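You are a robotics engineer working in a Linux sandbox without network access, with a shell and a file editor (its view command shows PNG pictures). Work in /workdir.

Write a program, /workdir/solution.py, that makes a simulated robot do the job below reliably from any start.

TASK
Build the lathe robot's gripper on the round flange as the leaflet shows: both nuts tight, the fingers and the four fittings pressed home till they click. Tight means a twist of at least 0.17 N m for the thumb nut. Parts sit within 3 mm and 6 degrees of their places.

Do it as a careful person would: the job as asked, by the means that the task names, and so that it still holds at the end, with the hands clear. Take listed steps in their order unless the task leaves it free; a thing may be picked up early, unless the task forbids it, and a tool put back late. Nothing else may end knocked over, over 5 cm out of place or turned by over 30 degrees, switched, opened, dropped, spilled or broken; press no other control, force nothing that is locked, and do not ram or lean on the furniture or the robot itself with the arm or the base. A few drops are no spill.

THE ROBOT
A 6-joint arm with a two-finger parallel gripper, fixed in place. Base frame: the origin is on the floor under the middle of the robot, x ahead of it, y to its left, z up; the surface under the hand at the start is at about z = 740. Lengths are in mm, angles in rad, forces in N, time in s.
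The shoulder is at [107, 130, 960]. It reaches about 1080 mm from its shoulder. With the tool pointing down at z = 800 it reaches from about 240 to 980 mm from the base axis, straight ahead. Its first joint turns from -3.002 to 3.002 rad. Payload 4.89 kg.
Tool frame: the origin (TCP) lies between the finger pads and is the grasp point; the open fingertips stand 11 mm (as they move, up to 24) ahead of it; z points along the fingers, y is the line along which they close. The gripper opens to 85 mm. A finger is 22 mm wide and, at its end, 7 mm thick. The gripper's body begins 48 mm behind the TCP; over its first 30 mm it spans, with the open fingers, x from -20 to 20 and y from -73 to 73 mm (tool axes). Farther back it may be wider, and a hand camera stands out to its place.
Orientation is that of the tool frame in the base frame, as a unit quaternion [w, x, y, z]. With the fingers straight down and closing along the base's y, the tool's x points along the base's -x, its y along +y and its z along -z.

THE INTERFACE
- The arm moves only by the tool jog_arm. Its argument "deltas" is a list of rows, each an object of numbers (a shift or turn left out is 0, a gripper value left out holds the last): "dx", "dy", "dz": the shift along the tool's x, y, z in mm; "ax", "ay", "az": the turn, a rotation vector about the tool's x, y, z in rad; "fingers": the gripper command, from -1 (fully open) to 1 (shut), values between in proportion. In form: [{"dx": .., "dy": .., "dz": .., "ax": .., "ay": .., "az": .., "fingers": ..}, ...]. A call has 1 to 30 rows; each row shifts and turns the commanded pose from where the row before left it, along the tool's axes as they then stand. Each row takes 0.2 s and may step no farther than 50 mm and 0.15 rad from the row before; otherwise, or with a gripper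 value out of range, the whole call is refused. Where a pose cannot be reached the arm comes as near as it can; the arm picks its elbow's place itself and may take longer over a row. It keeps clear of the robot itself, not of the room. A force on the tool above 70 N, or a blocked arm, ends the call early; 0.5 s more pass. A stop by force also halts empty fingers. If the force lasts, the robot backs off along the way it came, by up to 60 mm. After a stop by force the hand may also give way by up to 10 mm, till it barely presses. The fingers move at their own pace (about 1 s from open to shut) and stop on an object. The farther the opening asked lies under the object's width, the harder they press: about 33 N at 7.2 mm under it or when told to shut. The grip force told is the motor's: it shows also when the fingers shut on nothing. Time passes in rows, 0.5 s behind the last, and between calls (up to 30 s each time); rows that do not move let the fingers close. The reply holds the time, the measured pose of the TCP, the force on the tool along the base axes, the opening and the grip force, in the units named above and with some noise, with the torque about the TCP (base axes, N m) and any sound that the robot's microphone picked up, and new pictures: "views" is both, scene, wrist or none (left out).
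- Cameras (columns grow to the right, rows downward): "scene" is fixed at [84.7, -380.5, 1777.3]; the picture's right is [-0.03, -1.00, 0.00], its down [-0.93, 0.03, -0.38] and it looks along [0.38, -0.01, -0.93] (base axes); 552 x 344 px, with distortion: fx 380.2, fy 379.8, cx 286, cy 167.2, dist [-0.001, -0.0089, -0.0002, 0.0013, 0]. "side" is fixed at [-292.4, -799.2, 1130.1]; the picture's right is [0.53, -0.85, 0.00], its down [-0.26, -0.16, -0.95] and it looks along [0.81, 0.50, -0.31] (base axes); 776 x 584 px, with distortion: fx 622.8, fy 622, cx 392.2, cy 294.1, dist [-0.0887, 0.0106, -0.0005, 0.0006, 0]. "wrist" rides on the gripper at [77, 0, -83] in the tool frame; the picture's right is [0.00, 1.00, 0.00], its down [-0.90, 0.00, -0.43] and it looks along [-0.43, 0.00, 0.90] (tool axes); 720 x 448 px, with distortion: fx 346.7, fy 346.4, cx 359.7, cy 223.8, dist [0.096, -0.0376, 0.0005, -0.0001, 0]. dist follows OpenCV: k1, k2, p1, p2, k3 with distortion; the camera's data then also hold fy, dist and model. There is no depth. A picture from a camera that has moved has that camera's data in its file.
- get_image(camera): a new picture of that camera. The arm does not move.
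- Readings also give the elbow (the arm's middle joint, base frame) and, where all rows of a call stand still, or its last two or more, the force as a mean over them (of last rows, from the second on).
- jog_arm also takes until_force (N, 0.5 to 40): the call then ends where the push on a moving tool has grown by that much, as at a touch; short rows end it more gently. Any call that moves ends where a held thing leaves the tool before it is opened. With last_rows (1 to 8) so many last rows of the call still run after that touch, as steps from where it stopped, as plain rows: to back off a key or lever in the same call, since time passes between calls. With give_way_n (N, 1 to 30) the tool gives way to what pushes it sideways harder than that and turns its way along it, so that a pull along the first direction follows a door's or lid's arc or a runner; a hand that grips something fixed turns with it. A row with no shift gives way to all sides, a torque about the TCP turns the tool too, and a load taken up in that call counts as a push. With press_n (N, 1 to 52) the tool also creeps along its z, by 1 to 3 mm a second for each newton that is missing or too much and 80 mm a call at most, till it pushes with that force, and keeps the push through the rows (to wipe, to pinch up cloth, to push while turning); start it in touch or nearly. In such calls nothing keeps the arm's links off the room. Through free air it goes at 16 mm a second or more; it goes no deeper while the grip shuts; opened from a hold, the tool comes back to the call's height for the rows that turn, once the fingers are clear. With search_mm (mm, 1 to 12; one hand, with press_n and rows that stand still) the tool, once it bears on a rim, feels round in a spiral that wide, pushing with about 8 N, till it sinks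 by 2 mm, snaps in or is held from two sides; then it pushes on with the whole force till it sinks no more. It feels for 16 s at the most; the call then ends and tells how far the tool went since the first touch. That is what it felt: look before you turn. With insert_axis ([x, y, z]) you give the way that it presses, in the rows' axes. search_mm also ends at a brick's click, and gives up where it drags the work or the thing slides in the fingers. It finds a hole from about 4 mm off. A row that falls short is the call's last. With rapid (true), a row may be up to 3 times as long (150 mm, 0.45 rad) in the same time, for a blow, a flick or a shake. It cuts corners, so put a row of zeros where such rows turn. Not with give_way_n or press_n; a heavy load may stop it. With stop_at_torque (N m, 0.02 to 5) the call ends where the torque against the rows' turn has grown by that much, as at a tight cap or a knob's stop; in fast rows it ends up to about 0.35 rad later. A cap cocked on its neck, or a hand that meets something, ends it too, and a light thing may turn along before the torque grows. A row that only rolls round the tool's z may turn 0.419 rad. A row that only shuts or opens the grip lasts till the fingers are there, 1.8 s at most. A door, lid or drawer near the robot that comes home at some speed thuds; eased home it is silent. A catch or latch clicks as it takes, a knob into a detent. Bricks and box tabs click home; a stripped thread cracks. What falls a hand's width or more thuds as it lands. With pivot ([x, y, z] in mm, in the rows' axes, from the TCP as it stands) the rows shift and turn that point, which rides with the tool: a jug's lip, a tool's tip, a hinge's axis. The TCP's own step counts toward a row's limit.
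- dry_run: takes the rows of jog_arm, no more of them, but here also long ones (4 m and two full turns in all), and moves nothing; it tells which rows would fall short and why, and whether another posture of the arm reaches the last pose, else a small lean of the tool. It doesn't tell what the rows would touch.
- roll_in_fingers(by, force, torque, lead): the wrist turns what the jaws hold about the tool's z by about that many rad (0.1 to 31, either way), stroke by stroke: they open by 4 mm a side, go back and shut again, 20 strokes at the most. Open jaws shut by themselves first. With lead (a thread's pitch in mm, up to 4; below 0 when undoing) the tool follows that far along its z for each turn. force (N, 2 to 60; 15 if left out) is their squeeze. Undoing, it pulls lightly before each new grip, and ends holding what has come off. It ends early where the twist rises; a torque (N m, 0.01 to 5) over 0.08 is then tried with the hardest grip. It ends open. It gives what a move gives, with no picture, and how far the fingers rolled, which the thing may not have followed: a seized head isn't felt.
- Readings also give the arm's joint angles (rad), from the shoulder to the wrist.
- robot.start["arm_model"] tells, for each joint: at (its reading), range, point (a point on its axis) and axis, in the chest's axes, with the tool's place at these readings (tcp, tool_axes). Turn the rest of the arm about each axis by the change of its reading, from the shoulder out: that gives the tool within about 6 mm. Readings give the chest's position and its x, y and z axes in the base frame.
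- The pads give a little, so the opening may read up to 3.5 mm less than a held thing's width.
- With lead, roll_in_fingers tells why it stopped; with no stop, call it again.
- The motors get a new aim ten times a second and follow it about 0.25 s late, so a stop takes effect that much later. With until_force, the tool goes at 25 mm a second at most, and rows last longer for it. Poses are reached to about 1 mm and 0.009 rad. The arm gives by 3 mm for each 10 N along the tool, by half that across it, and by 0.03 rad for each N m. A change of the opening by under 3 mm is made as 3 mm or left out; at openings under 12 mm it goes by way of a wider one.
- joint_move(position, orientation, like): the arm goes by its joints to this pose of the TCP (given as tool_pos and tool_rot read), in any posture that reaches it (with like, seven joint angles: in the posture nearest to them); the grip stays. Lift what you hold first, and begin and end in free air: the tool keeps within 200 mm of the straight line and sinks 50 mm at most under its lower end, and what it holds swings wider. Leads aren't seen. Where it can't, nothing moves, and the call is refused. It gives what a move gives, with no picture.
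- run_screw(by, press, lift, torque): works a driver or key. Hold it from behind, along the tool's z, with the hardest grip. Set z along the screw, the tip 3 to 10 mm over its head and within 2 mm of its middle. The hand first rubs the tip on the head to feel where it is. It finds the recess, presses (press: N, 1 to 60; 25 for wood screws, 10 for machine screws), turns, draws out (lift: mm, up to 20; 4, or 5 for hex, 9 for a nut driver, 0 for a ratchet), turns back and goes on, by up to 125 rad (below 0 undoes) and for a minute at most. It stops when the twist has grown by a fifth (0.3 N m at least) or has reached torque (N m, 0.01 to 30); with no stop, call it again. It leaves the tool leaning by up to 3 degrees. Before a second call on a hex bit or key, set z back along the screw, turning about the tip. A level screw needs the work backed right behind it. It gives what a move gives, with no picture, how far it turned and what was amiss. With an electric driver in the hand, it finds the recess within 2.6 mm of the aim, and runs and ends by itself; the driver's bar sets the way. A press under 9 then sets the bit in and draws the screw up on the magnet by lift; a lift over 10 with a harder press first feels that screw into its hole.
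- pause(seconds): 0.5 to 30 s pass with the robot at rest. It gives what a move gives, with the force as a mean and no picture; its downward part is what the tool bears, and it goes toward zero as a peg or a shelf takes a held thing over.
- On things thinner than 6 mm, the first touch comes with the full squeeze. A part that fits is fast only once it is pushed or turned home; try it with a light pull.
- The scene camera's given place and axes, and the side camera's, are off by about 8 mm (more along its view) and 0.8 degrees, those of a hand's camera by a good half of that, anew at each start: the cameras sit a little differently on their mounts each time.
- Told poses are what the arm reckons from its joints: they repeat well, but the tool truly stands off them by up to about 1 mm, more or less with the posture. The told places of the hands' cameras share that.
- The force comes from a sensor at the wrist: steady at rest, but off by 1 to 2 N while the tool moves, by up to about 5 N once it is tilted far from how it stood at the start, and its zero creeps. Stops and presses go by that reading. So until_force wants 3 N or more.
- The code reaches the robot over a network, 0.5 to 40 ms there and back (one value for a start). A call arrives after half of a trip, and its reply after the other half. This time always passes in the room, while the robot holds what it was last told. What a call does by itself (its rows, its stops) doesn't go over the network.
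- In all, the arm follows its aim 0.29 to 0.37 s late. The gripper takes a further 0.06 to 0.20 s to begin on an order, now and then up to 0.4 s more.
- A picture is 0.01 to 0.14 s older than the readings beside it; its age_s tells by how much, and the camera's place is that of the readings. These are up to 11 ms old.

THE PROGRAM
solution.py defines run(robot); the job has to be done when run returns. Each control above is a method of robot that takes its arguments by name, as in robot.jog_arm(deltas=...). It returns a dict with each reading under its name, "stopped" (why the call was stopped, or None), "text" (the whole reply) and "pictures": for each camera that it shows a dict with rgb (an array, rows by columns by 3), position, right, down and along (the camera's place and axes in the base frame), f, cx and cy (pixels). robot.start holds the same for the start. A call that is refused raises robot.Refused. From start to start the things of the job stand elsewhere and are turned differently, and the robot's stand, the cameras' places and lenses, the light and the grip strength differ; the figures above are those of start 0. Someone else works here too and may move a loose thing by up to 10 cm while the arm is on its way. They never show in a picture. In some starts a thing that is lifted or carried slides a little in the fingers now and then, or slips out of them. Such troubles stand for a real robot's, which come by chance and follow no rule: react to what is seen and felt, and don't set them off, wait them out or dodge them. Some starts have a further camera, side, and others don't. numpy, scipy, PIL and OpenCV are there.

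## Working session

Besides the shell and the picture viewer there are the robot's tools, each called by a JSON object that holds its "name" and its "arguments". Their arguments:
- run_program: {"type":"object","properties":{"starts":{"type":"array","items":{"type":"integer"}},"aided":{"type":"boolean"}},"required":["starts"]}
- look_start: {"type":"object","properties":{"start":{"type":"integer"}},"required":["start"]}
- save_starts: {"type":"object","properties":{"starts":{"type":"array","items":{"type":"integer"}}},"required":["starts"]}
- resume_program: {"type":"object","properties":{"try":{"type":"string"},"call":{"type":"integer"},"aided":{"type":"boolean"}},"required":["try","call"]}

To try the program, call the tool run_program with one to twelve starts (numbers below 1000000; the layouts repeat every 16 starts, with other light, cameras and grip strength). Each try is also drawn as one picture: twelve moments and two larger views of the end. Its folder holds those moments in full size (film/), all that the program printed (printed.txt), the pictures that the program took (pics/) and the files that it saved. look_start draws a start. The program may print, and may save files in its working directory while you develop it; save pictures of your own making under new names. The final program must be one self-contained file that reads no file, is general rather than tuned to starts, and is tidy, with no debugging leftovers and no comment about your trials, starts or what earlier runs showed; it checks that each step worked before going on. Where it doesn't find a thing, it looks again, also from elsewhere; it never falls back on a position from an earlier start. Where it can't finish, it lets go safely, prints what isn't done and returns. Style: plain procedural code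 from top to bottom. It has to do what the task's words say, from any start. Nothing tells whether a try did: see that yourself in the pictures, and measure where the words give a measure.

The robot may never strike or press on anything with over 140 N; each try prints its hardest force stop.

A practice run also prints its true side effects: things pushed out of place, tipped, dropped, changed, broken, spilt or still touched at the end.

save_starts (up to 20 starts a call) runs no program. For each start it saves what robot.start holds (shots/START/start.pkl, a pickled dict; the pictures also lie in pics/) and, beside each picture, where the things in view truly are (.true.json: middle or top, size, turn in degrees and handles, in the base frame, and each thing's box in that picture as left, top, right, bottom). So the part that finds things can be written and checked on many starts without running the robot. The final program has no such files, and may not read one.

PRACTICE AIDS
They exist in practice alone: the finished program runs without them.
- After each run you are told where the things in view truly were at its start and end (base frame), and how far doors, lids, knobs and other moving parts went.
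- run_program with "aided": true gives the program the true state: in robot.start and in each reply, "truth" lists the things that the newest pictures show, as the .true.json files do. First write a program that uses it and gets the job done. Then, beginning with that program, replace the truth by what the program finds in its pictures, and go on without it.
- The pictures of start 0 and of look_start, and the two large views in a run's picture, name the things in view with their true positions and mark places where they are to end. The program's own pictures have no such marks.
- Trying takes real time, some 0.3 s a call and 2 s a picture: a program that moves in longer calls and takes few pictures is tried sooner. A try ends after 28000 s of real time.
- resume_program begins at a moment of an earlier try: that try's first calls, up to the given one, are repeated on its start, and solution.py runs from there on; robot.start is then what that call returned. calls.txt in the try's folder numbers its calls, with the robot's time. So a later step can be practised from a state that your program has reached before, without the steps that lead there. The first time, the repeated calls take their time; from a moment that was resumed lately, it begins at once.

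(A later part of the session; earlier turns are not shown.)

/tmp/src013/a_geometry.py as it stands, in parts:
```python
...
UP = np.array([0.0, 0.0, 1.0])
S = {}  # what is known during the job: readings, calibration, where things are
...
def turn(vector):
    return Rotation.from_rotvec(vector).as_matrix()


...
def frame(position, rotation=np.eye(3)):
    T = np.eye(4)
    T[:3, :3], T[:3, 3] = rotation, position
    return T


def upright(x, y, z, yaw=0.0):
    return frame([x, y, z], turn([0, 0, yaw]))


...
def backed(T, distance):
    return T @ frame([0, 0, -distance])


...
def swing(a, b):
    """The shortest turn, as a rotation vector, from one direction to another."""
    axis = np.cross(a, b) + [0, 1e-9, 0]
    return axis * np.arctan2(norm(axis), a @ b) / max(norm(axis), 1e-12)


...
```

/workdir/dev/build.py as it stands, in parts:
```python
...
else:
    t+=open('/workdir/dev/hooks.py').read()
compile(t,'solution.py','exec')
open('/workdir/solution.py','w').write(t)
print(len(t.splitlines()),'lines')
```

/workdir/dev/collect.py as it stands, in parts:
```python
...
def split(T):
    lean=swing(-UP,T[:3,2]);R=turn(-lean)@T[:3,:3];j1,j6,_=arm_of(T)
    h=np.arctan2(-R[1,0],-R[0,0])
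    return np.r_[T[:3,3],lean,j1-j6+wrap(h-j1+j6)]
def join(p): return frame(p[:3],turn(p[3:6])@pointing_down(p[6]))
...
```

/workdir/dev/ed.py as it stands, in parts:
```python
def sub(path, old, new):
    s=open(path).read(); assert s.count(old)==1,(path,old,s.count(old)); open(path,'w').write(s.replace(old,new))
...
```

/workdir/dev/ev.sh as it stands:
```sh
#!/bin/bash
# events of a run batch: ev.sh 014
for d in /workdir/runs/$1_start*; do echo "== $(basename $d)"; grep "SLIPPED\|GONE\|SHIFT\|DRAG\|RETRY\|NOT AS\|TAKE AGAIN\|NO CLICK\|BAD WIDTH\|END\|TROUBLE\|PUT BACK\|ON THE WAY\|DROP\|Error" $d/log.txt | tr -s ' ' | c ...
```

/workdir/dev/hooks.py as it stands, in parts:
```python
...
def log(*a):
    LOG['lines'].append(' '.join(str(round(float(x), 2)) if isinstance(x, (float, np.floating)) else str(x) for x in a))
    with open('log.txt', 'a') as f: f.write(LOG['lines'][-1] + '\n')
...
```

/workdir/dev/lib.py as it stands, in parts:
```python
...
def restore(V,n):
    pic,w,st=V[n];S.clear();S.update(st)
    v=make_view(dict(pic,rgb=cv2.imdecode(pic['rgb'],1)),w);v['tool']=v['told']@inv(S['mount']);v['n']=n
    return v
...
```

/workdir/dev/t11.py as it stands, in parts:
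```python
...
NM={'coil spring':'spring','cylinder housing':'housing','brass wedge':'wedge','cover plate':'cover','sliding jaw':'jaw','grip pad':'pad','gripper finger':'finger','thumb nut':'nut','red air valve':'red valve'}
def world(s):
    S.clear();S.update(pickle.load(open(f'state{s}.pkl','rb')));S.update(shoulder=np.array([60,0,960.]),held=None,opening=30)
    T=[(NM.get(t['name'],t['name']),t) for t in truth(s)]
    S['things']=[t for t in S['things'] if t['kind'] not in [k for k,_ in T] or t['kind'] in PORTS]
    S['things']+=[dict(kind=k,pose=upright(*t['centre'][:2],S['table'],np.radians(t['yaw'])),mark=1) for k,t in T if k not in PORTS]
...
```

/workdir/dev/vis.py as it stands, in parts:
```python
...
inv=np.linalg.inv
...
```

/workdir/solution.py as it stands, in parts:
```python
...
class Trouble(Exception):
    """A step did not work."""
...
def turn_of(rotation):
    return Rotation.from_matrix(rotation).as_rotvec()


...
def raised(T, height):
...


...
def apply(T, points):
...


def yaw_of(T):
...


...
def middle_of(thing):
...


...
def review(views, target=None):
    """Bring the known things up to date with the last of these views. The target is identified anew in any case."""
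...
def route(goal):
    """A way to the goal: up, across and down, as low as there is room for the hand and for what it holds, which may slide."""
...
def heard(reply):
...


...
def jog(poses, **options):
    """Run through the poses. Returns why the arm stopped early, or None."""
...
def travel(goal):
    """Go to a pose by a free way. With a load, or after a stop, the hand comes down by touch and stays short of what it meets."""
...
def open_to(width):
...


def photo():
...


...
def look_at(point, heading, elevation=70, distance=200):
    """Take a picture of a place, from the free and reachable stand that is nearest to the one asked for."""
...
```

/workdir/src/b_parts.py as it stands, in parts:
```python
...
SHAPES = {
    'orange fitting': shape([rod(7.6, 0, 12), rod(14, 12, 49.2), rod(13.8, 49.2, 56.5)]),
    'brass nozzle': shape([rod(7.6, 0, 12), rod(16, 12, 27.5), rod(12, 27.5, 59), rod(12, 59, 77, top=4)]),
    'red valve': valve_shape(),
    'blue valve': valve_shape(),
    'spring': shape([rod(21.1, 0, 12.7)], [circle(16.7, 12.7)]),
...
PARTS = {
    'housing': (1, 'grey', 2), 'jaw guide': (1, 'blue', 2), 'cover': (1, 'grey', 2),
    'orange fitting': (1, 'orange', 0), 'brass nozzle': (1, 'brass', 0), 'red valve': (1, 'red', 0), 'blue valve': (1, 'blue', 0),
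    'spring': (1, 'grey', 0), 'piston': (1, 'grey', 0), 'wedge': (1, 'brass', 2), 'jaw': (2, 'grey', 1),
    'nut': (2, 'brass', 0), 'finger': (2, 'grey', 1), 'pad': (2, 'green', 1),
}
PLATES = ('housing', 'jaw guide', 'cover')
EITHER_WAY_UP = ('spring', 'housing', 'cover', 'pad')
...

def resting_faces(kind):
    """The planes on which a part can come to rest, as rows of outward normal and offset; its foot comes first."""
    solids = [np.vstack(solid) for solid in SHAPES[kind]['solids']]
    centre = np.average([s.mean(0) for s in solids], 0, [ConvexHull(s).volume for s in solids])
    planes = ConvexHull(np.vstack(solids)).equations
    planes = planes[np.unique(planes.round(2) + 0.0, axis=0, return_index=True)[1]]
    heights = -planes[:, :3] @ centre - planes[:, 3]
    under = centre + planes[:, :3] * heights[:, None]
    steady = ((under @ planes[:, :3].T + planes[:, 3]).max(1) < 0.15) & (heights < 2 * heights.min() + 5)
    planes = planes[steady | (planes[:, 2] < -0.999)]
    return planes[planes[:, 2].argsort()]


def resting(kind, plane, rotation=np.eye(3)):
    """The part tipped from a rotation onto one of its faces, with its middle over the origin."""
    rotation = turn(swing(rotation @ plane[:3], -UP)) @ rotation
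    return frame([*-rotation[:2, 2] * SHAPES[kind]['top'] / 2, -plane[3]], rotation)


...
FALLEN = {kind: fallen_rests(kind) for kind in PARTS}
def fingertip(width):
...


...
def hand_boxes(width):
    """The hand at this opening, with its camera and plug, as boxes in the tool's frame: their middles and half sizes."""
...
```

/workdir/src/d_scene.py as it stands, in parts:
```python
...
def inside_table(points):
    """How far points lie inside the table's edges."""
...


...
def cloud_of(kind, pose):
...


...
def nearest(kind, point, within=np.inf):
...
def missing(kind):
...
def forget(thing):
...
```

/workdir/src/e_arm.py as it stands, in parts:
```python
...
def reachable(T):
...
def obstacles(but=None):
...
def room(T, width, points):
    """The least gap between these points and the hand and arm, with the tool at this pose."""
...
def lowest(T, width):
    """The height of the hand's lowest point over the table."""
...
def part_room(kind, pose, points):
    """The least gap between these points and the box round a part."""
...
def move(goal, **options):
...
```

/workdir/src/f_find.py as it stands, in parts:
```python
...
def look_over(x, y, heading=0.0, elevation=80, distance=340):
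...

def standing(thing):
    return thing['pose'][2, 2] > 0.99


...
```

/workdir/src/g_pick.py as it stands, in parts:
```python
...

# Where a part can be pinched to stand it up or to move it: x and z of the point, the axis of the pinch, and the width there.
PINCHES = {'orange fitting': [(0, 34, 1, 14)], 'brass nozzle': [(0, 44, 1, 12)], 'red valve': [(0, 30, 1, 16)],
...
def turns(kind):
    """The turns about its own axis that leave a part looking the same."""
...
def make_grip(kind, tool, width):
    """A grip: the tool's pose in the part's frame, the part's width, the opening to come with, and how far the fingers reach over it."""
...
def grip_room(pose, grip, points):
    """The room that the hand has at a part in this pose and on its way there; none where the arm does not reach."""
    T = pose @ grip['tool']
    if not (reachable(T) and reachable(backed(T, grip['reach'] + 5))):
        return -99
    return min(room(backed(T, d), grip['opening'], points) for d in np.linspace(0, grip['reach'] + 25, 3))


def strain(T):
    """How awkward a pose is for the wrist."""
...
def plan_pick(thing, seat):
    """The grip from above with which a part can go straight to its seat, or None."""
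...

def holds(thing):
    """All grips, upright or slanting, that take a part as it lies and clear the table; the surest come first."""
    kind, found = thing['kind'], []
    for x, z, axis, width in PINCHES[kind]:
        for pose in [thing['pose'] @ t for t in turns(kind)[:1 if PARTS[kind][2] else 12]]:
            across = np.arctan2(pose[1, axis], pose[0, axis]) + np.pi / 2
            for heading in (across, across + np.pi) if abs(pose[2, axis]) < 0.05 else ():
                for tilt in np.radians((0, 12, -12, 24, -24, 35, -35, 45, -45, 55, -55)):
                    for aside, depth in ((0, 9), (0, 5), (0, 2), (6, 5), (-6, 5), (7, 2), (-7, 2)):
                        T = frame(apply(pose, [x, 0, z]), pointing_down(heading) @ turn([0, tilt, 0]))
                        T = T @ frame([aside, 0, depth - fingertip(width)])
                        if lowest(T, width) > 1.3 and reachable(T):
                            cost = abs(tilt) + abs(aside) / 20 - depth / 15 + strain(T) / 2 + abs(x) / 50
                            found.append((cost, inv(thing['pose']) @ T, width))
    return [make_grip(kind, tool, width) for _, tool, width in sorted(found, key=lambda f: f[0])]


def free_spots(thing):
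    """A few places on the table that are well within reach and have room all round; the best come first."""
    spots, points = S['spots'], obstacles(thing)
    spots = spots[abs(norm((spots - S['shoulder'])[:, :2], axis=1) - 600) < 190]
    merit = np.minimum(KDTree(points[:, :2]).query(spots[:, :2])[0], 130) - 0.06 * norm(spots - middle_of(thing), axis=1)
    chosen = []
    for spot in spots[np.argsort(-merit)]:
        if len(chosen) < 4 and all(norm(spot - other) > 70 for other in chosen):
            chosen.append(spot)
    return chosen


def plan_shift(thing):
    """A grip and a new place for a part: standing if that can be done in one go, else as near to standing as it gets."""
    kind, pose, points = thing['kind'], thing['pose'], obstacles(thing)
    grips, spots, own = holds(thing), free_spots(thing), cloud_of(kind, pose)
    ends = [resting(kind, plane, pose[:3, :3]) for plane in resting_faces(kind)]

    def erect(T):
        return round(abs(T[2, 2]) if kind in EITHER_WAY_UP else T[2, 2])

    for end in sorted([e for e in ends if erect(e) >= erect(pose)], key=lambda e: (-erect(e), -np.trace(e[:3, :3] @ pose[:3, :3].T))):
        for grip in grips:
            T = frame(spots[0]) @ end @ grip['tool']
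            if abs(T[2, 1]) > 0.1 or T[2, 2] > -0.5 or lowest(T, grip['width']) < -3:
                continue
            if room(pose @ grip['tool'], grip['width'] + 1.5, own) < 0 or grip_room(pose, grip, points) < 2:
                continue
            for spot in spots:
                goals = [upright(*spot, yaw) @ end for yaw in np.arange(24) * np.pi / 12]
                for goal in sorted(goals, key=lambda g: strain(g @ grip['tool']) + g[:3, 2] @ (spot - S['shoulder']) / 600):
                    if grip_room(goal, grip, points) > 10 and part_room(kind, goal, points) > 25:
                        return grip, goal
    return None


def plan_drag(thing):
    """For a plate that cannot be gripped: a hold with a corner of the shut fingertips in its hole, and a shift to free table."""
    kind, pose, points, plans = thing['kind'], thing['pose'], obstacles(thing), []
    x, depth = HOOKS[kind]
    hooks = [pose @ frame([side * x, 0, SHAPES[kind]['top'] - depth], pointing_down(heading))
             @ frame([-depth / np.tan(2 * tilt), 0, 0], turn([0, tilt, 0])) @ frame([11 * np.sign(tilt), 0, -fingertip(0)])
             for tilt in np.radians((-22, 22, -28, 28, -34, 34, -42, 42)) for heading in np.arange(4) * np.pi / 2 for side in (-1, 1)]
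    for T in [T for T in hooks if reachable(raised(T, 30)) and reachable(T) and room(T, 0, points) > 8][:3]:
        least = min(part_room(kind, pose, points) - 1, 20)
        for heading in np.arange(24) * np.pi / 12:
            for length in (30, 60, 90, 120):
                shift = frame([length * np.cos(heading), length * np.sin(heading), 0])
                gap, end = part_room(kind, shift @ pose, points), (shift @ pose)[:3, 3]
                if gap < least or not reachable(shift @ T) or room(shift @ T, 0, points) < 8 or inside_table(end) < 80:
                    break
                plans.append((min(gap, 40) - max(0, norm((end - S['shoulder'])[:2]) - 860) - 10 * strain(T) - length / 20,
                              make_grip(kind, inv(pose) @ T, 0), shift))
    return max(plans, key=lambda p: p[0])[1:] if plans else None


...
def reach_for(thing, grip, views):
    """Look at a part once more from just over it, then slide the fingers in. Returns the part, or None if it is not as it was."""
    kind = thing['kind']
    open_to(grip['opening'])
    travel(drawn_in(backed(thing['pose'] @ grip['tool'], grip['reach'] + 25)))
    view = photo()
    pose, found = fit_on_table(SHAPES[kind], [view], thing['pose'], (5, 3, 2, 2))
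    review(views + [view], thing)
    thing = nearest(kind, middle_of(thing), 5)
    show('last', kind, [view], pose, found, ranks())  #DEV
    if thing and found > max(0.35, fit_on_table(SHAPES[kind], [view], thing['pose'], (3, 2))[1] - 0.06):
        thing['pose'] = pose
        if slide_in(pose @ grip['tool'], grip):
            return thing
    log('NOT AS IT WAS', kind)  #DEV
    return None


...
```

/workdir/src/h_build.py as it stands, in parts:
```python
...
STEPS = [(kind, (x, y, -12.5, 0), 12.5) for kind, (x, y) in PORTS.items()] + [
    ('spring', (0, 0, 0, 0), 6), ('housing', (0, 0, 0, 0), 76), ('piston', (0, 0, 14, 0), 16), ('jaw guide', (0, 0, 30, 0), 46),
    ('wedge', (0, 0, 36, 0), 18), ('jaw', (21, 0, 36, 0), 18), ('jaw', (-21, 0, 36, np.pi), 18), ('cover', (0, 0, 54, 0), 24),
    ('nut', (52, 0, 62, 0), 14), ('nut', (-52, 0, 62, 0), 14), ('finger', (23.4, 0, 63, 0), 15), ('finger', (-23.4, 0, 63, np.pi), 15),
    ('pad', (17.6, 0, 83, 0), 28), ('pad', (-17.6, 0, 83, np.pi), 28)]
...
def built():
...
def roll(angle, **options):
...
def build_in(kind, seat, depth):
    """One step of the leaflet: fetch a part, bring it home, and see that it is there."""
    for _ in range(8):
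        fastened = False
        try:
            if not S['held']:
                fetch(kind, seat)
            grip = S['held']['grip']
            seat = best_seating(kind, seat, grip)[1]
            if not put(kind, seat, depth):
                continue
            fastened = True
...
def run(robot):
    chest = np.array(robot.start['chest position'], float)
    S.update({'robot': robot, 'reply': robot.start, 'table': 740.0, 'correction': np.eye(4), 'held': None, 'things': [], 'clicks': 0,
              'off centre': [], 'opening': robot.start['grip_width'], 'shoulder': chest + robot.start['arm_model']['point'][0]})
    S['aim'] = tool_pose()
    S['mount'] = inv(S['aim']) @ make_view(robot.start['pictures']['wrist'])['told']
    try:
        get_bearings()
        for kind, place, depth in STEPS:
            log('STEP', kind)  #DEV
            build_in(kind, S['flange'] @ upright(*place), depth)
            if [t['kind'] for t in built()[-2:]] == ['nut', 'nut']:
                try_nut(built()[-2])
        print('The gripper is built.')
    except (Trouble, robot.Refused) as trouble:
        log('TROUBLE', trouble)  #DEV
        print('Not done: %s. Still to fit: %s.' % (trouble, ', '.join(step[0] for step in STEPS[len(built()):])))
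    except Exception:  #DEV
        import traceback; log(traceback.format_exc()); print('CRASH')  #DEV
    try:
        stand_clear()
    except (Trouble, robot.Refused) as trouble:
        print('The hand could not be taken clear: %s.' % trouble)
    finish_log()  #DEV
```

```bash
cd /workdir && export OMP_NUM_THREADS=1 OPENBLAS_NUM_THREADS=1 && cp -r src dev/src_014b && python - <<'E'
exec(open('dev/ed.py').read())
print(open('dev/ed.py').read())
sub('src/b_parts.py','''def resting_faces(kind):
    """The planes on which a part can come to rest, as rows of outward normal and offset; its foot comes first."""
    solids = [np.vstack(solid) for solid in SHAPES[kind]['solids']]
    centre = np.average([s.mean(0) for s in solids], 0, [ConvexHull(s).volume for s in solids])
    planes = ConvexHull(np.vstack(solids)).equations
''','''def mass_centre(kind):
    solids = [np.vstack(solid) for solid in SHAPES[kind]['solids']]
    return np.average([s.mean(0) for s in solids], 0, [ConvexHull(s).volume for s in solids])


def resting_faces(kind):
    """The planes on which a part can come to rest, as rows of outward normal and offset; its foot comes first."""
    centre, planes = mass_centre(kind), ConvexHull(np.vstack(sum(SHAPES[kind]['solids'], ()))).equations
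''')
sub('src/b_parts.py','''def resting(kind, plane, rotation=np.eye(3)):
    """The part tipped from a rotation onto one of its faces, with its middle over the origin."""
    rotation = turn(swing(rotation @ plane[:3], -UP)) @ rotation
''','''def resting(kind, plane):
    """The part tipped onto one of its faces, with its middle over the origin."""
    rotation = turn(swing(plane[:3], -UP))
''')
s=open('src/g_pick.py').read()
a=s.index('# Where a part can be pinched to stand');b=s.index('HOOKS = ')
s=s[:a].rstrip('\n')+'\n'+s[b:]
a=s.index('def holds(thing)');b=s.index('def free_spots')
s=s[:a]+'''def sections(kind, axes, step):
    """Lines through a part along the y of these axes: their x and z, where they enter and leave, and if a face is square to them."""
    grid = np.dstack(np.meshgrid(*[np.arange(-40, 41) * step] * 2))
    points, (low, high) = grid @ axes[:, ::2].T + UP * SHAPES[kind]['top'] / 2, np.full((2, 81, 81), np.nan)
    for normals, offsets in SHAPES[kind]['hulls']:
        rate = normals @ axes[:, 1] + 1e-9
        t = (offsets - points @ normals.T) / rate
        enter, leave = t[..., rate < 0].max(-1), t[..., rate > 0].min(-1)
        low, high = np.fmin(low, np.where(enter < leave, enter, np.nan)), np.fmax(high, np.where(enter < leave, leave, np.nan))
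    square = np.minimum(*(np.hypot(*np.gradient(side, step)) for side in (low, high))) < 0.27
    return [a[low < high] for a in (grid, low, high, square)]


def pinches(kind):
    """All grips along a part's axes that hold it firmly: the tool's pose in its frame, the width, and how unsure the hold is."""
    step, middle, found = 2 if kind in PLATES else 1, UP * SHAPES[kind]['top'] / 2, []
    weight = mass_centre(kind) - middle
    for axes in [np.roll(np.eye(3), k, 0) for k in range(3 if PARTS[kind][2] else 2)]:
        grid, low, high, square = sections(kind, axes, step)
        for tilt in [turn([0, angle, 0]) for angle in np.radians(np.arange(0, 360, 10))]:
            xz = grid @ tilt[::2, ::2]
            tips = np.array([(x, xz[abs(xz[:, 0] - x) < 11, 1].min(initial=99) + depth)
                             for x in np.arange(-7, 8) * 3 * step for depth in range(4, 27, 2)])
            beside, behind = abs(xz[:, 0] - tips[:, :1]), tips[:, 1:] - xz[:, 1]
            near = (beside < 12.5) & (behind > -1.5)
            y0, y1 = np.where(near, low, 99).min(1), np.where(near, high, -99).max(1)
            touch = (beside < 10) & (behind > 1) & square & (low < y0[:, None] + 1) & (high > y1[:, None] - 1)
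            for i in np.flatnonzero((touch.sum(1) * step ** 2 > 10) & (y1 - y0 < 70)):
                width, lever = y1[i] - y0[i], norm(xz[touch[i]].mean(0) - (weight @ axes @ tilt)[::2])
                tool = frame(middle, axes @ tilt) @ frame([tips[i, 0], y0[i] + width / 2, tips[i, 1] - fingertip(width)])
                doubt = 4 / step / np.sqrt(touch[i].sum()) + lever / 30
                found += [(tool @ upright(0, 0, 0, yaw), width, doubt) for yaw in (0, np.pi)]
    return [np.array(column) for column in zip(*found)]


def grip_costs(ways, plane, least):
    """How poor each grip is while the part lies over this plane: endless where the hand has less than the least gap to it."""
    down = plane[:3] @ ways['tools'][:, :3, :3]
    hand = (ways['boxes'] * np.stack([down, abs(down)], 1)[:, :, None]).sum((1, 3)).max(1)
    gap = -hand - ways['tools'][:, :3, 3] @ plane[:3] - plane[3]
    return np.where((gap > least) & (down[:, 2] > 0.49), 2 - 2 * down[:, 2] + np.maximum(3 - gap, 0) / 4, np.inf)


def regrips(kind):
    """The ways to turn a part over: its grips, and for each of its faces how many moves it takes to stand it up from there,
    what it costs to set it down there with each grip, and the best grips for the next move."""
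    if kind not in S['regrips']:
        ways = S['regrips'][kind] = dict(zip(('tools', 'widths', 'doubts'), pinches(kind)), faces=resting_faces(kind))
        ways['boxes'] = np.array([hand_boxes(width) for width in ways['widths']])
        picks, puts = (np.array([grip_costs(ways, face, least) for face in ways['faces']]) for least in (1.3, -3))
        level = ways['faces'][:, 2]
        moves = np.where((level < -0.999) | ((level > 0.999) & (kind in EITHER_WAY_UP)), 0, np.inf)
        onward = {}
        for count in (1, 2, 3):
            costs = picks + puts[moves < count].min(0) + ways['doubts']
            for face in np.flatnonzero(np.isinf(moves) & (costs.min(1) < np.inf)):
                moves[face], onward[face] = count, [i for i in costs[face].argsort()[:6] if costs[face, i] < np.inf]
        ways.update(moves=moves, puts=puts, onward=onward)
    return S['regrips'][kind]


'''+s[b:]
a=s.index('def plan_shift(thing)');b=s.index('def plan_drag')
s=s[:a]+'''def plan_place(kind, face, grip, spots, points):
    """A free place to set a part down on this face, turned so that the hand can do so and can go on from there; or None."""
    ways = regrips(kind)
    end = resting(kind, ways['faces'][face])
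    nexts = [make_grip(kind, ways['tools'][i], ways['widths'][i]) for i in ways['onward'].get(face, [])]
    for spot in spots:
        goals = [upright(*spot, yaw) @ end for yaw in np.arange(24) * np.pi / 12]
        for goal in sorted(goals, key=lambda g: sum(strain(g @ each['tool']) for each in [grip] + nexts[:1])):
            if grip_room(goal, grip, points) > 10 and part_room(kind, goal, points) > 25:
                if not nexts or any(grip_room(goal, each, points) > 10 for each in nexts):
                    return goal
    return None


def plan_shift(thing):
    """A grip and a new place for a part: standing if that can be done in one go, else as near to standing as it gets."""
    kind, points, spots = thing['kind'], obstacles(thing), free_spots(thing)
    ways, options = regrips(kind), []
    for spin in turns(kind)[:1 if PARTS[kind][2] else 12]:
        pose = thing['pose'] @ spin
        costs = grip_costs(ways, np.r_[-pose[2, :3], S['table'] - pose[2, 3]], 1.3) + ways['doubts']
        costs = costs + ways['puts'] + 10 * ways['moves'][:, None]
        options += [(costs[:, i].min(), costs[:, i].argmin(), i, spin) for i in np.flatnonzero(costs.min(0) < np.inf)]
    tries = 0
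    for _, face, i, spin in sorted(options, key=lambda o: o[0]):
        pose = thing['pose'] @ spin
        if tries < 60 and reachable(pose @ ways['tools'][i]):
            grip = make_grip(kind, ways['tools'][i], ways['widths'][i])
            if grip_room(pose, grip, points) > 2 and room(pose @ grip['tool'], grip['width'] + 1.5, cloud_of(kind, pose)) > 0:
                goal, tries = plan_place(kind, face, grip, spots, points), tries + 1
                if goal is not None:
                    ways['doubts'] += 0.3 * (abs(ways['tools'] - grip['tool']) < [0.3, 0.3, 0.3, 8]).all((1, 2))
                    return dict(grip, tool=spin @ grip['tool']), goal @ inv(spin)
    return None


'''+s[b:]
s=s.replace('''    if not (reachable(T) and reachable(backed(T, grip['reach'] + 5))):''','''    if not (reachable(T) and reachable(backed(T, grip['reach'] + 5))) or lowest(T, grip['width']) < -3:''')
open('src/g_pick.py','w').write(s)
sub('src/h_build.py',"'off centre': [], 'opening'","'off centre': [], 'regrips': {}, 'opening'")
sub('dev/t11.py',"held=None,opening=30)","held=None,opening=30,regrips=REG)")
sub('dev/t11.py',"def world(s):","REG={}\ndef world(s):")
sub('dev/lib.py',"pic,w,st=V[n];S.clear();S.update(st)","pic,w,st=V[n];S.clear();S.update(st);S['regrips']={}")
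E
cd dev && cat > t22.py <<'E'
from t11 import *
world(0)
for kind in PARTS:
    t=time.time();w=regrips(kind)
    seen={}
    for f,m in zip(w['faces'],w['moves']):
        key=tuple(f[:3].round(1)+0.) if PARTS[kind][2] else round(f[2],2)+0.
        seen[key]=min(seen.get(key,9),m)
    print(kind,len(w['tools']),round(time.time()-t,1),'s',np.unique(w['widths'].round()),' '.join(f'{k}:{int(m)}'.replace(' ','') for k,m in seen.items()))
E
python t22.py
```

```text
def sub(path, old, new):
    s=open(path).read(); assert s.count(old)==1,(path,old,s.count(old)); open(path,'w').write(s.replace(old,new))
def between(path,a,b,new):
    s=open(path).read(); i=s.index(a); j=s.index(b,i+1) if b else len(s); open(path,'w').write(s[:i]+new+s[j:])

housing 20862 1.5 s [30. 56.] (0.0,0.0,-1.0):0 (0.0,-1.0,0.0):9 (0.0,1.0,0.0):9 (0.0,0.0,1.0):0
jaw guide 20582 1.4 s [24. 56.] (0.0,0.0,-1.0):0 (0.0,-1.0,0.0):9 (0.0,1.0,0.0):9 (0.0,0.0,1.0):9
cover 19872 1.4 s [ 8. 56.] (0.0,0.0,-1.0):0 (0.0,0.0,1.0):0
orange fitting 12576 1.3 s [14. 56.] -1.0:0 0.0:1
brass nozzle 6294 0.8 s [12. 13. 14. 16.] -1.0:0 0.06:1
red valve 10240 1.1 s [14. 15. 16. 39.] -1.0:0 0.0:1 1.0:2
blue valve 10240 1.1 s [14. 15. 16. 39.] -1.0:0 0.0:1 1.0:2
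spring 16112 1.7 s [13. 21.] -1.0:0 0.0:1 1.0:0
piston 15958 2.6 s [10. 35.] -1.0:0 0.0:1 0.45:2
wedge 26260 1.9 s [16. 19. 20. 21. 22. 23. 24.] (0.0,0.0,-1.0):0 (0.0,-1.0,0.0):1 (0.0,1.0,0.0):1 (-1.0,0.0,0.2):1 (1.0,0.0,0.2):1 (0.0,0.0,1.0):2
jaw 24042 2.0 s [14. 16. 21. 22. 23. 24. 42.] (0.0,0.0,-1.0):0 (-1.0,0.0,-0.2):1 (0.0,1.0,0.0):1 (0.0,-1.0,0.0):1 (1.0,0.0,0.0):1 (1.0,0.0,0.1):1 (0.0,1.0,0.2):1 (0.0,-1.0,0.2):1 (-1.0,0.0,0.3):1 (0.0,0.0,1.0):2
nut 13430 2.1 s [14. 22. 32.] -1.0:0 -0.21:1 0.0:1 1.0:2
finger 28630 2.1 s [ 6.  8. 19. 20. 24. 28. 41. 48.] (0.0,0.0,-1.0):0 (-1.0,0.0,0.0):1 (0.0,-1.0,0.0):1 (0.0,1.0,0.0):1 (1.0,0.0,0.0):1 (-1.0,0.0,0.2):1
pad 28184 2.0 s [18. 26. 31.] (0.0,0.0,-1.0):0 (-1.0,0.0,0.0):1 (0.0,-1.0,0.0):1 (0.0,1.0,0.0):1 (1.0,0.0,0.0):1 (0.0,0.0,1.0):0
```

```bash
cd /workdir/dev && export OMP_NUM_THREADS=1 OPENBLAS_NUM_THREADS=1 && cat > t21.py <<'E'
# every kind x every way of lying, in a free place: how many shifts till it can be picked
from t11 import *
def tilt(T): return np.degrees(np.arccos(min(1,-T[2,2])))
def sim(th,seat,limit=5):
    out=[]
    for i in range(limit):
        if th['kind'] in EITHER_WAY_UP and th['pose'][2,2]<-0.99: th['pose']=th['pose']@frame([0,0,SHAPES[th['kind']]['top']],turn([np.pi,0,0]))
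        if plan_pick(th,seat): return out,'ok'
        p=plan_shift(th)
        if not p: return out,'STUCK'
        g,goal=p
        out.append(f"w{g['width']:.0f}/{tilt(th['pose']@g['tool']):.0f}>{tilt(goal@g['tool']):.0f}")
        th['pose']=goal
    return out,'LOOP'
if __name__=='__main__':
  world(0);F=S['flange'];base=[t for t in S['things'] if t.get('fixed')]
  for kind in (sys.argv[1].split(',') if len(sys.argv)>1 else PARTS):
    seat=F@upright(*[s[1] for s in STEPS if s[0]==kind][0]);d0=regrips(kind)['doubts'].copy()
    for k,rest in enumerate(FALLEN[kind]):
        res=[];tm=0
        for yaw in (0,1.6,3.2,4.8):
            regrips(kind)['doubts'][:]=d0
            th=dict(kind=kind,pose=F@upright(200,-120,-36,yaw)@rest,mark=1);S['things']=base+[th]
            t=time.time();r=sim(th,seat);res.append(','.join(r[0])+('' if r[1]=='ok' else r[1]));tm=max(tm,time.time()-t)
        print(kind,rest[2,:3].round(1)+0.,' | '.join(res),round(tm,1),flush=True)
E
timeout 550 python t21.py jaw,finger,pad,wedge > /tmp/a.txt & timeout 550 python t21.py "orange fitting,brass nozzle,red valve,spring,piston,nut" > /tmp/b.txt; wait; cat /tmp/a.txt /tmp/b.txt | tr -s ' ' | cut -c1-170
```

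```text
jaw [1. 0. 0.2] w24/36>40 | w24/26>50 | w24/36>40 | w24/36>40 0.1
jaw [ 0. -1. 0.] w24/50>40 | w24/50>40 | w24/30>60 | w24/50>40 0.1
jaw [0. 1. 0.] w24/30>60 | w24/50>40 | w24/50>40 | w24/50>40 0.1
jaw [-1. 0. 0.] w24/50>40 | w24/50>40 | w24/50>40 | w24/30>60 0.1
jaw [-1. 0. -0.1] w24/57>40 | w24/57>40 | w24/57>40 | w42/7>0,w24/50>40 0.1
jaw [ 0. -1. -0.2] w24/59>40 | w24/59>40 | w42/9>0,w24/50>40 | w24/59>40 0.2
jaw [ 0. 1. -0.2] w42/9>0,w24/50>40 | w24/59>40 | w24/59>40 | w24/59>40 0.1
jaw [ 1. 0. -0.3] w24/47>60 | w24/3>3,w24/47>60 | w24/47>60 | w24/47>60 0.1
jaw [ 0. 0. -1.] w24/40>33,w24/47>60 | w24/20>53,w24/47>60 | w24/40>33,w24/47>60 | w24/40>33,w24/47>60 0.3
finger [1. 0. 0.] w28/40>50 | w28/30>60 | w28/40>50 | w28/40>50 0.1
finger [0. 1. 0.] w24/30>60 | w24/40>50 | w24/40>50 | w24/40>50 0.1
finger [ 0. -1. 0.] w24/40>50 | w24/40>50 | w24/30>60 | w24/40>50 0.1
finger [-1. 0. 0.] w28/50>40 | w28/50>40 | w28/50>40 | w28/30>60 0.1
finger [ 1. 0. -0.2] w28/44>60 | w28/6>6,w28/44>60 | w28/44>60 | w28/44>60 0.2
pad [1. 0. 0.] w26/40>50 | w26/40>50 | w26/40>50 | w26/40>50 0.1
pad [0. 1. 0.] w18/50>40 | w18/50>40 | w18/50>40 | w18/50>40 0.1
pad [-1. 0. 0.] w26/40>50 | w26/40>50 | w26/40>50 | w26/40>50 0.1
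wedge [0. 1. 0.] w16/0>0,w24/30>60 | w24/30>60 | w24/30>60 | w24/30>60 0.1
wedge [ 1. 0. -0.2] w24/43>60 | w24/3>3,w24/43>60 | w24/43>60 | w24/43>60 0.2
wedge [ 0. 0. -1.] w24/30>47,w24/43>60 | w24/30>47,w24/43>60 | w24/30>47,w24/43>60 | w24/30>47,w24/43>60 0.3
orange fitting [1. 0. 0.] w14/60>30 | w14/30>60 | w14/60>30 | w14/60>30 0.3
brass nozzle [ 0.5 0.9 -0.1] w16/34>60 | w16/54>40 | w16/54>40 | w16/34>60 0.2
red valve [1. 0. 0.] w16/50>40 | w16/33>60 | w16/50>40 | w16/50>40 0.3
red valve [ 0. 0. -1.] w16/30>60,w16/50>40 | w16/30>60,w16/50>40 | w16/30>60,w16/50>40 | w16/30>60,w16/50>40 0.5
spring [1. 0. 0.] w21/30>60 | w21/30>60 | w21/30>60 | w21/30>60 0.4
piston [1. 0. 0.] w35/40>50 | w10/33>60 | w35/40>50 | w35/40>50 0.5
piston [ 0.6 -0.6 -0.4] w35/17>10,w35/40>50 | w35/17>10,w35/30>60 | w35/17>10,w35/40>50 | w35/17>10,w35/40>50 0.8
nut [ 0.7 -0.7 0.2] w22/38>40 | w22/28>50 | w22/38>40 | w22/38>40 0.3
nut [ 0.5 -0.9 0. ] w22/40>50 | w22/40>50 | w22/40>50 | w22/50>40 0.4
nut [ 0. 0. -1.] w14/40>50,w22/40>50 | w14/40>50,w22/40>50 | w14/40>50,w22/40>50 | w14/40>50,w22/40>50 0.6
```

```bash
cd /workdir/dev && export OMP_NUM_THREADS=1 OPENBLAS_NUM_THREADS=1 && cat > t23.py <<'E'
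from t21 import *
rng=np.random.default_rng(int(sys.argv[1]));n=0;bad=0;tmax=0;cnt=[];T0=time.time()
while n<int(sys.argv[2]) and time.time()-T0<500:
    s=rng.integers(16);world(s);F=S['flange'];k=rng.integers(18)
    for kind,place,depth in STEPS[:k+1]:
        seat=F@upright(*place);th=nearest(kind,seat[:3,3])
        if th: forget(th)
        if len(built())<k: S['things'].append(dict(kind=kind,pose=seat,fixed=True,built=True))
    rests=[np.eye(4)]+(FALLEN[kind] if kind not in PLATES else [])
    pose=F@upright(rng.uniform(-590,590),rng.uniform(-240,300),-36,rng.uniform(0,6.3))@rests[rng.integers(len(rests))]
    if part_room(kind,pose,obstacles())<2 or inside_table(pose[:3,3])<15: continue
    th=dict(kind=kind,pose=pose,mark=1);gap=part_room(kind,pose,obstacles());S['things'].append(th);regrips(kind)
    t=time.time();r=sim(th,seat);tmax=max(tmax,time.time()-t);n+=1;cnt.append(len(r[0]))
    if r[1]!='ok':
        bad+=1;near=min([o for o in S['things'] if o is not th],key=lambda o:part_room(kind,pose,cloud_of(o['kind'],o['pose'])))
        print(s,kind,(inv(F)@pose)[:2,3].round(),'r',round(norm((pose[:3,3]-S['shoulder'])[:2])),'up',pose[2,2].round(1),'gap',round(gap),near['kind'],*r,round(time.time()-t,1),flush=True)
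print('n',n,'bad',bad,'tmax',round(tmax,1),np.bincount(cnt))
E
python t23.py 1 200 > /tmp/a.txt & python t23.py 2 200 > /tmp/b.txt; wait; cat /tmp/a.txt /tmp/b.txt | tr -s ' ' | cut -c1-170
```

```text
12 finger [-524. 274.] r 1159 up 0.0 gap 99 flange [] STUCK 0.5
4 piston [-504. 111.] r 1085 up 0.0 gap 99 flange [] STUCK 3.2
15 pad [ 25. -62.] r 637 up 0.0 gap 3 flange [] STUCK 161.1
4 pad [596. 284.] r 1120 up 0.0 gap 99 flange [] STUCK 0.3
12 finger [-362. 253.] r 1061 up 1.0 gap 99 flange [] STUCK 0.4
8 brass nozzle [-372. 304.] r 1046 up -0.1 gap 99 flange [] STUCK 0.1
9 cover [538. 260.] r 967 up 1.0 gap 99 flange [] STUCK 0.0
n 200 bad 7 tmax 161.1 [ 52 105 43]
7 jaw [-432. 276.] r 1054 up -0.3 gap 99 flange [] STUCK 0.2
13 spring [-576. 242.] r 1082 up 1.0 gap 99 flange [] STUCK 0.5
8 cover [-425. 270.] r 1045 up 1.0 gap 99 flange [] STUCK 0.0
3 blue valve [-587. 267.] r 1109 up 1.0 gap 99 flange [] STUCK 2.0
10 jaw [-520. 268.] r 1099 up -0.3 gap 99 flange [] STUCK 0.2
4 blue valve [-479. 234.] r 1171 up 1.0 gap 99 flange [] STUCK 1.9
6 jaw [556. 296.] r 1112 up -0.2 gap 99 flange [] STUCK 0.2
n 200 bad 7 tmax 18.4 [71 76 53]
```

```bash
cd /workdir && export OMP_NUM_THREADS=1 OPENBLAS_NUM_THREADS=1 && python - <<'E'
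exec(open('dev/ed.py').read())
sub('src/f_find.py','''def standing(thing):''','''def overview():
    """Two pictures of the work from above, to tell later what has fallen on it."""
    return [dict(look_over(x, -25, 0, 90, 320), aim=S['aim']) for x in (-60, 60)]


def standing(thing):''')
sub('src/h_build.py','''    """One step of the leaflet: fetch a part, bring it home, and see that it is there."""
''','''    """One step of the leaflet: fetch a part, bring it home, and see that it is there."""
    S['overview'] = overview()
''')
sub('src/g_pick.py','''    review(views + [view], thing)
    thing = nearest(kind, middle_of(thing), 5)
''','''    review(views + [view], thing)
    thing = nearest(kind, middle_of(thing), 5)
''')
sub('dev/build.py',"""    t+=open('/workdir/dev/hooks.py').read()
""","""    t+=open('/workdir/dev/hooks.py').read()
    if 'drops' in sys.argv: t+=open('/workdir/dev/drops.py').read()
""")
E
cat > dev/drops.py <<'E'


# practice only: let parts go on purpose, to try the recovery
import zlib
DR = dict(done=set())
_line_up, _look_round = line_up, look_round
def line_up(seat, depth):
    if 'rng' not in DR:
        DR['rng'] = np.random.default_rng(zlib.crc32(np.asarray(S['robot'].start['pictures']['wrist']['rgb']).tobytes()))
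        DR['first'] = DR['rng'].integers(1, 18)
        log('DROPS from step', DR['first'])
    rng, step, held = DR['rng'], len(built()), S['held']
    if step not in DR['done']:
        DR['done'].add(step)
        over = step >= DR['first']
        if over or rng.random() < 0.2:
            poses = sum(route(raised(seat @ inv(held['pose']), depth + 25)), [])
            near = np.array([norm(((T @ held['pose'])[:2, 3] - S['flange'][:2, 3])) for T in poses])
            ks = np.flatnonzero((near < 85) if over else (near > 85))
            if len(ks):
                k = int(rng.choice(ks))
                if k > 3: jog(poses[:k - 3])
                rows = []
                for j in range(max(k - 3, 0), min(k + 1, len(poses))):
                    d = inv(S['aim']) @ poses[j]; S['aim'] = poses[j]
                    rows.append(dict(zip(('dx', 'dy', 'dz', 'ax', 'ay', 'az'), map(float, np.r_[d[:3, 3], turn_of(d[:3, :3])]))))
                    if j >= k - 1: rows[-1]['fingers'] = float(max(-1, 1 - (held['grip']['width'] + 8) / 42.5))
                heard(S['robot'].jog_arm(deltas=rows))
                S['opening'] = S['reply']['grip_width']
                log('DROP', held['kind'], 'over' if over else 'table')
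                raise Slipped
    return _line_up(seat, depth)
def look_round(kind, spot):
    _look_round(kind, spot)
    if COLLECT and missing(kind) and norm((spot - S['flange'][:3, 3])[:2]) < 150:
        open_to(S['overview'][0]['width'])
        ns = [v['n'] for v in S['overview']]
        for v in S['overview']:
            travel(v['aim']); ns.append(photo()['n'])
        open_to(0)
        for h in (0, 1.5, -1.5, 2.8):
            ns.append(look_at(apply(S['flange'], [0, 0, 30]), yaw_of(S['flange']) + np.pi / 2 + h, 60, 250)['n'])
        log('COLLECT', kind, len(built()), ns)
        raise Trouble('collected')
COLLECT = True
E
python dev/build.py drops; sed -i 's/DROP\\|Error/DROP\\|DRAW\\|COLLECT\\|Error/' dev/ev.sh
```

```text
1730 lines
```

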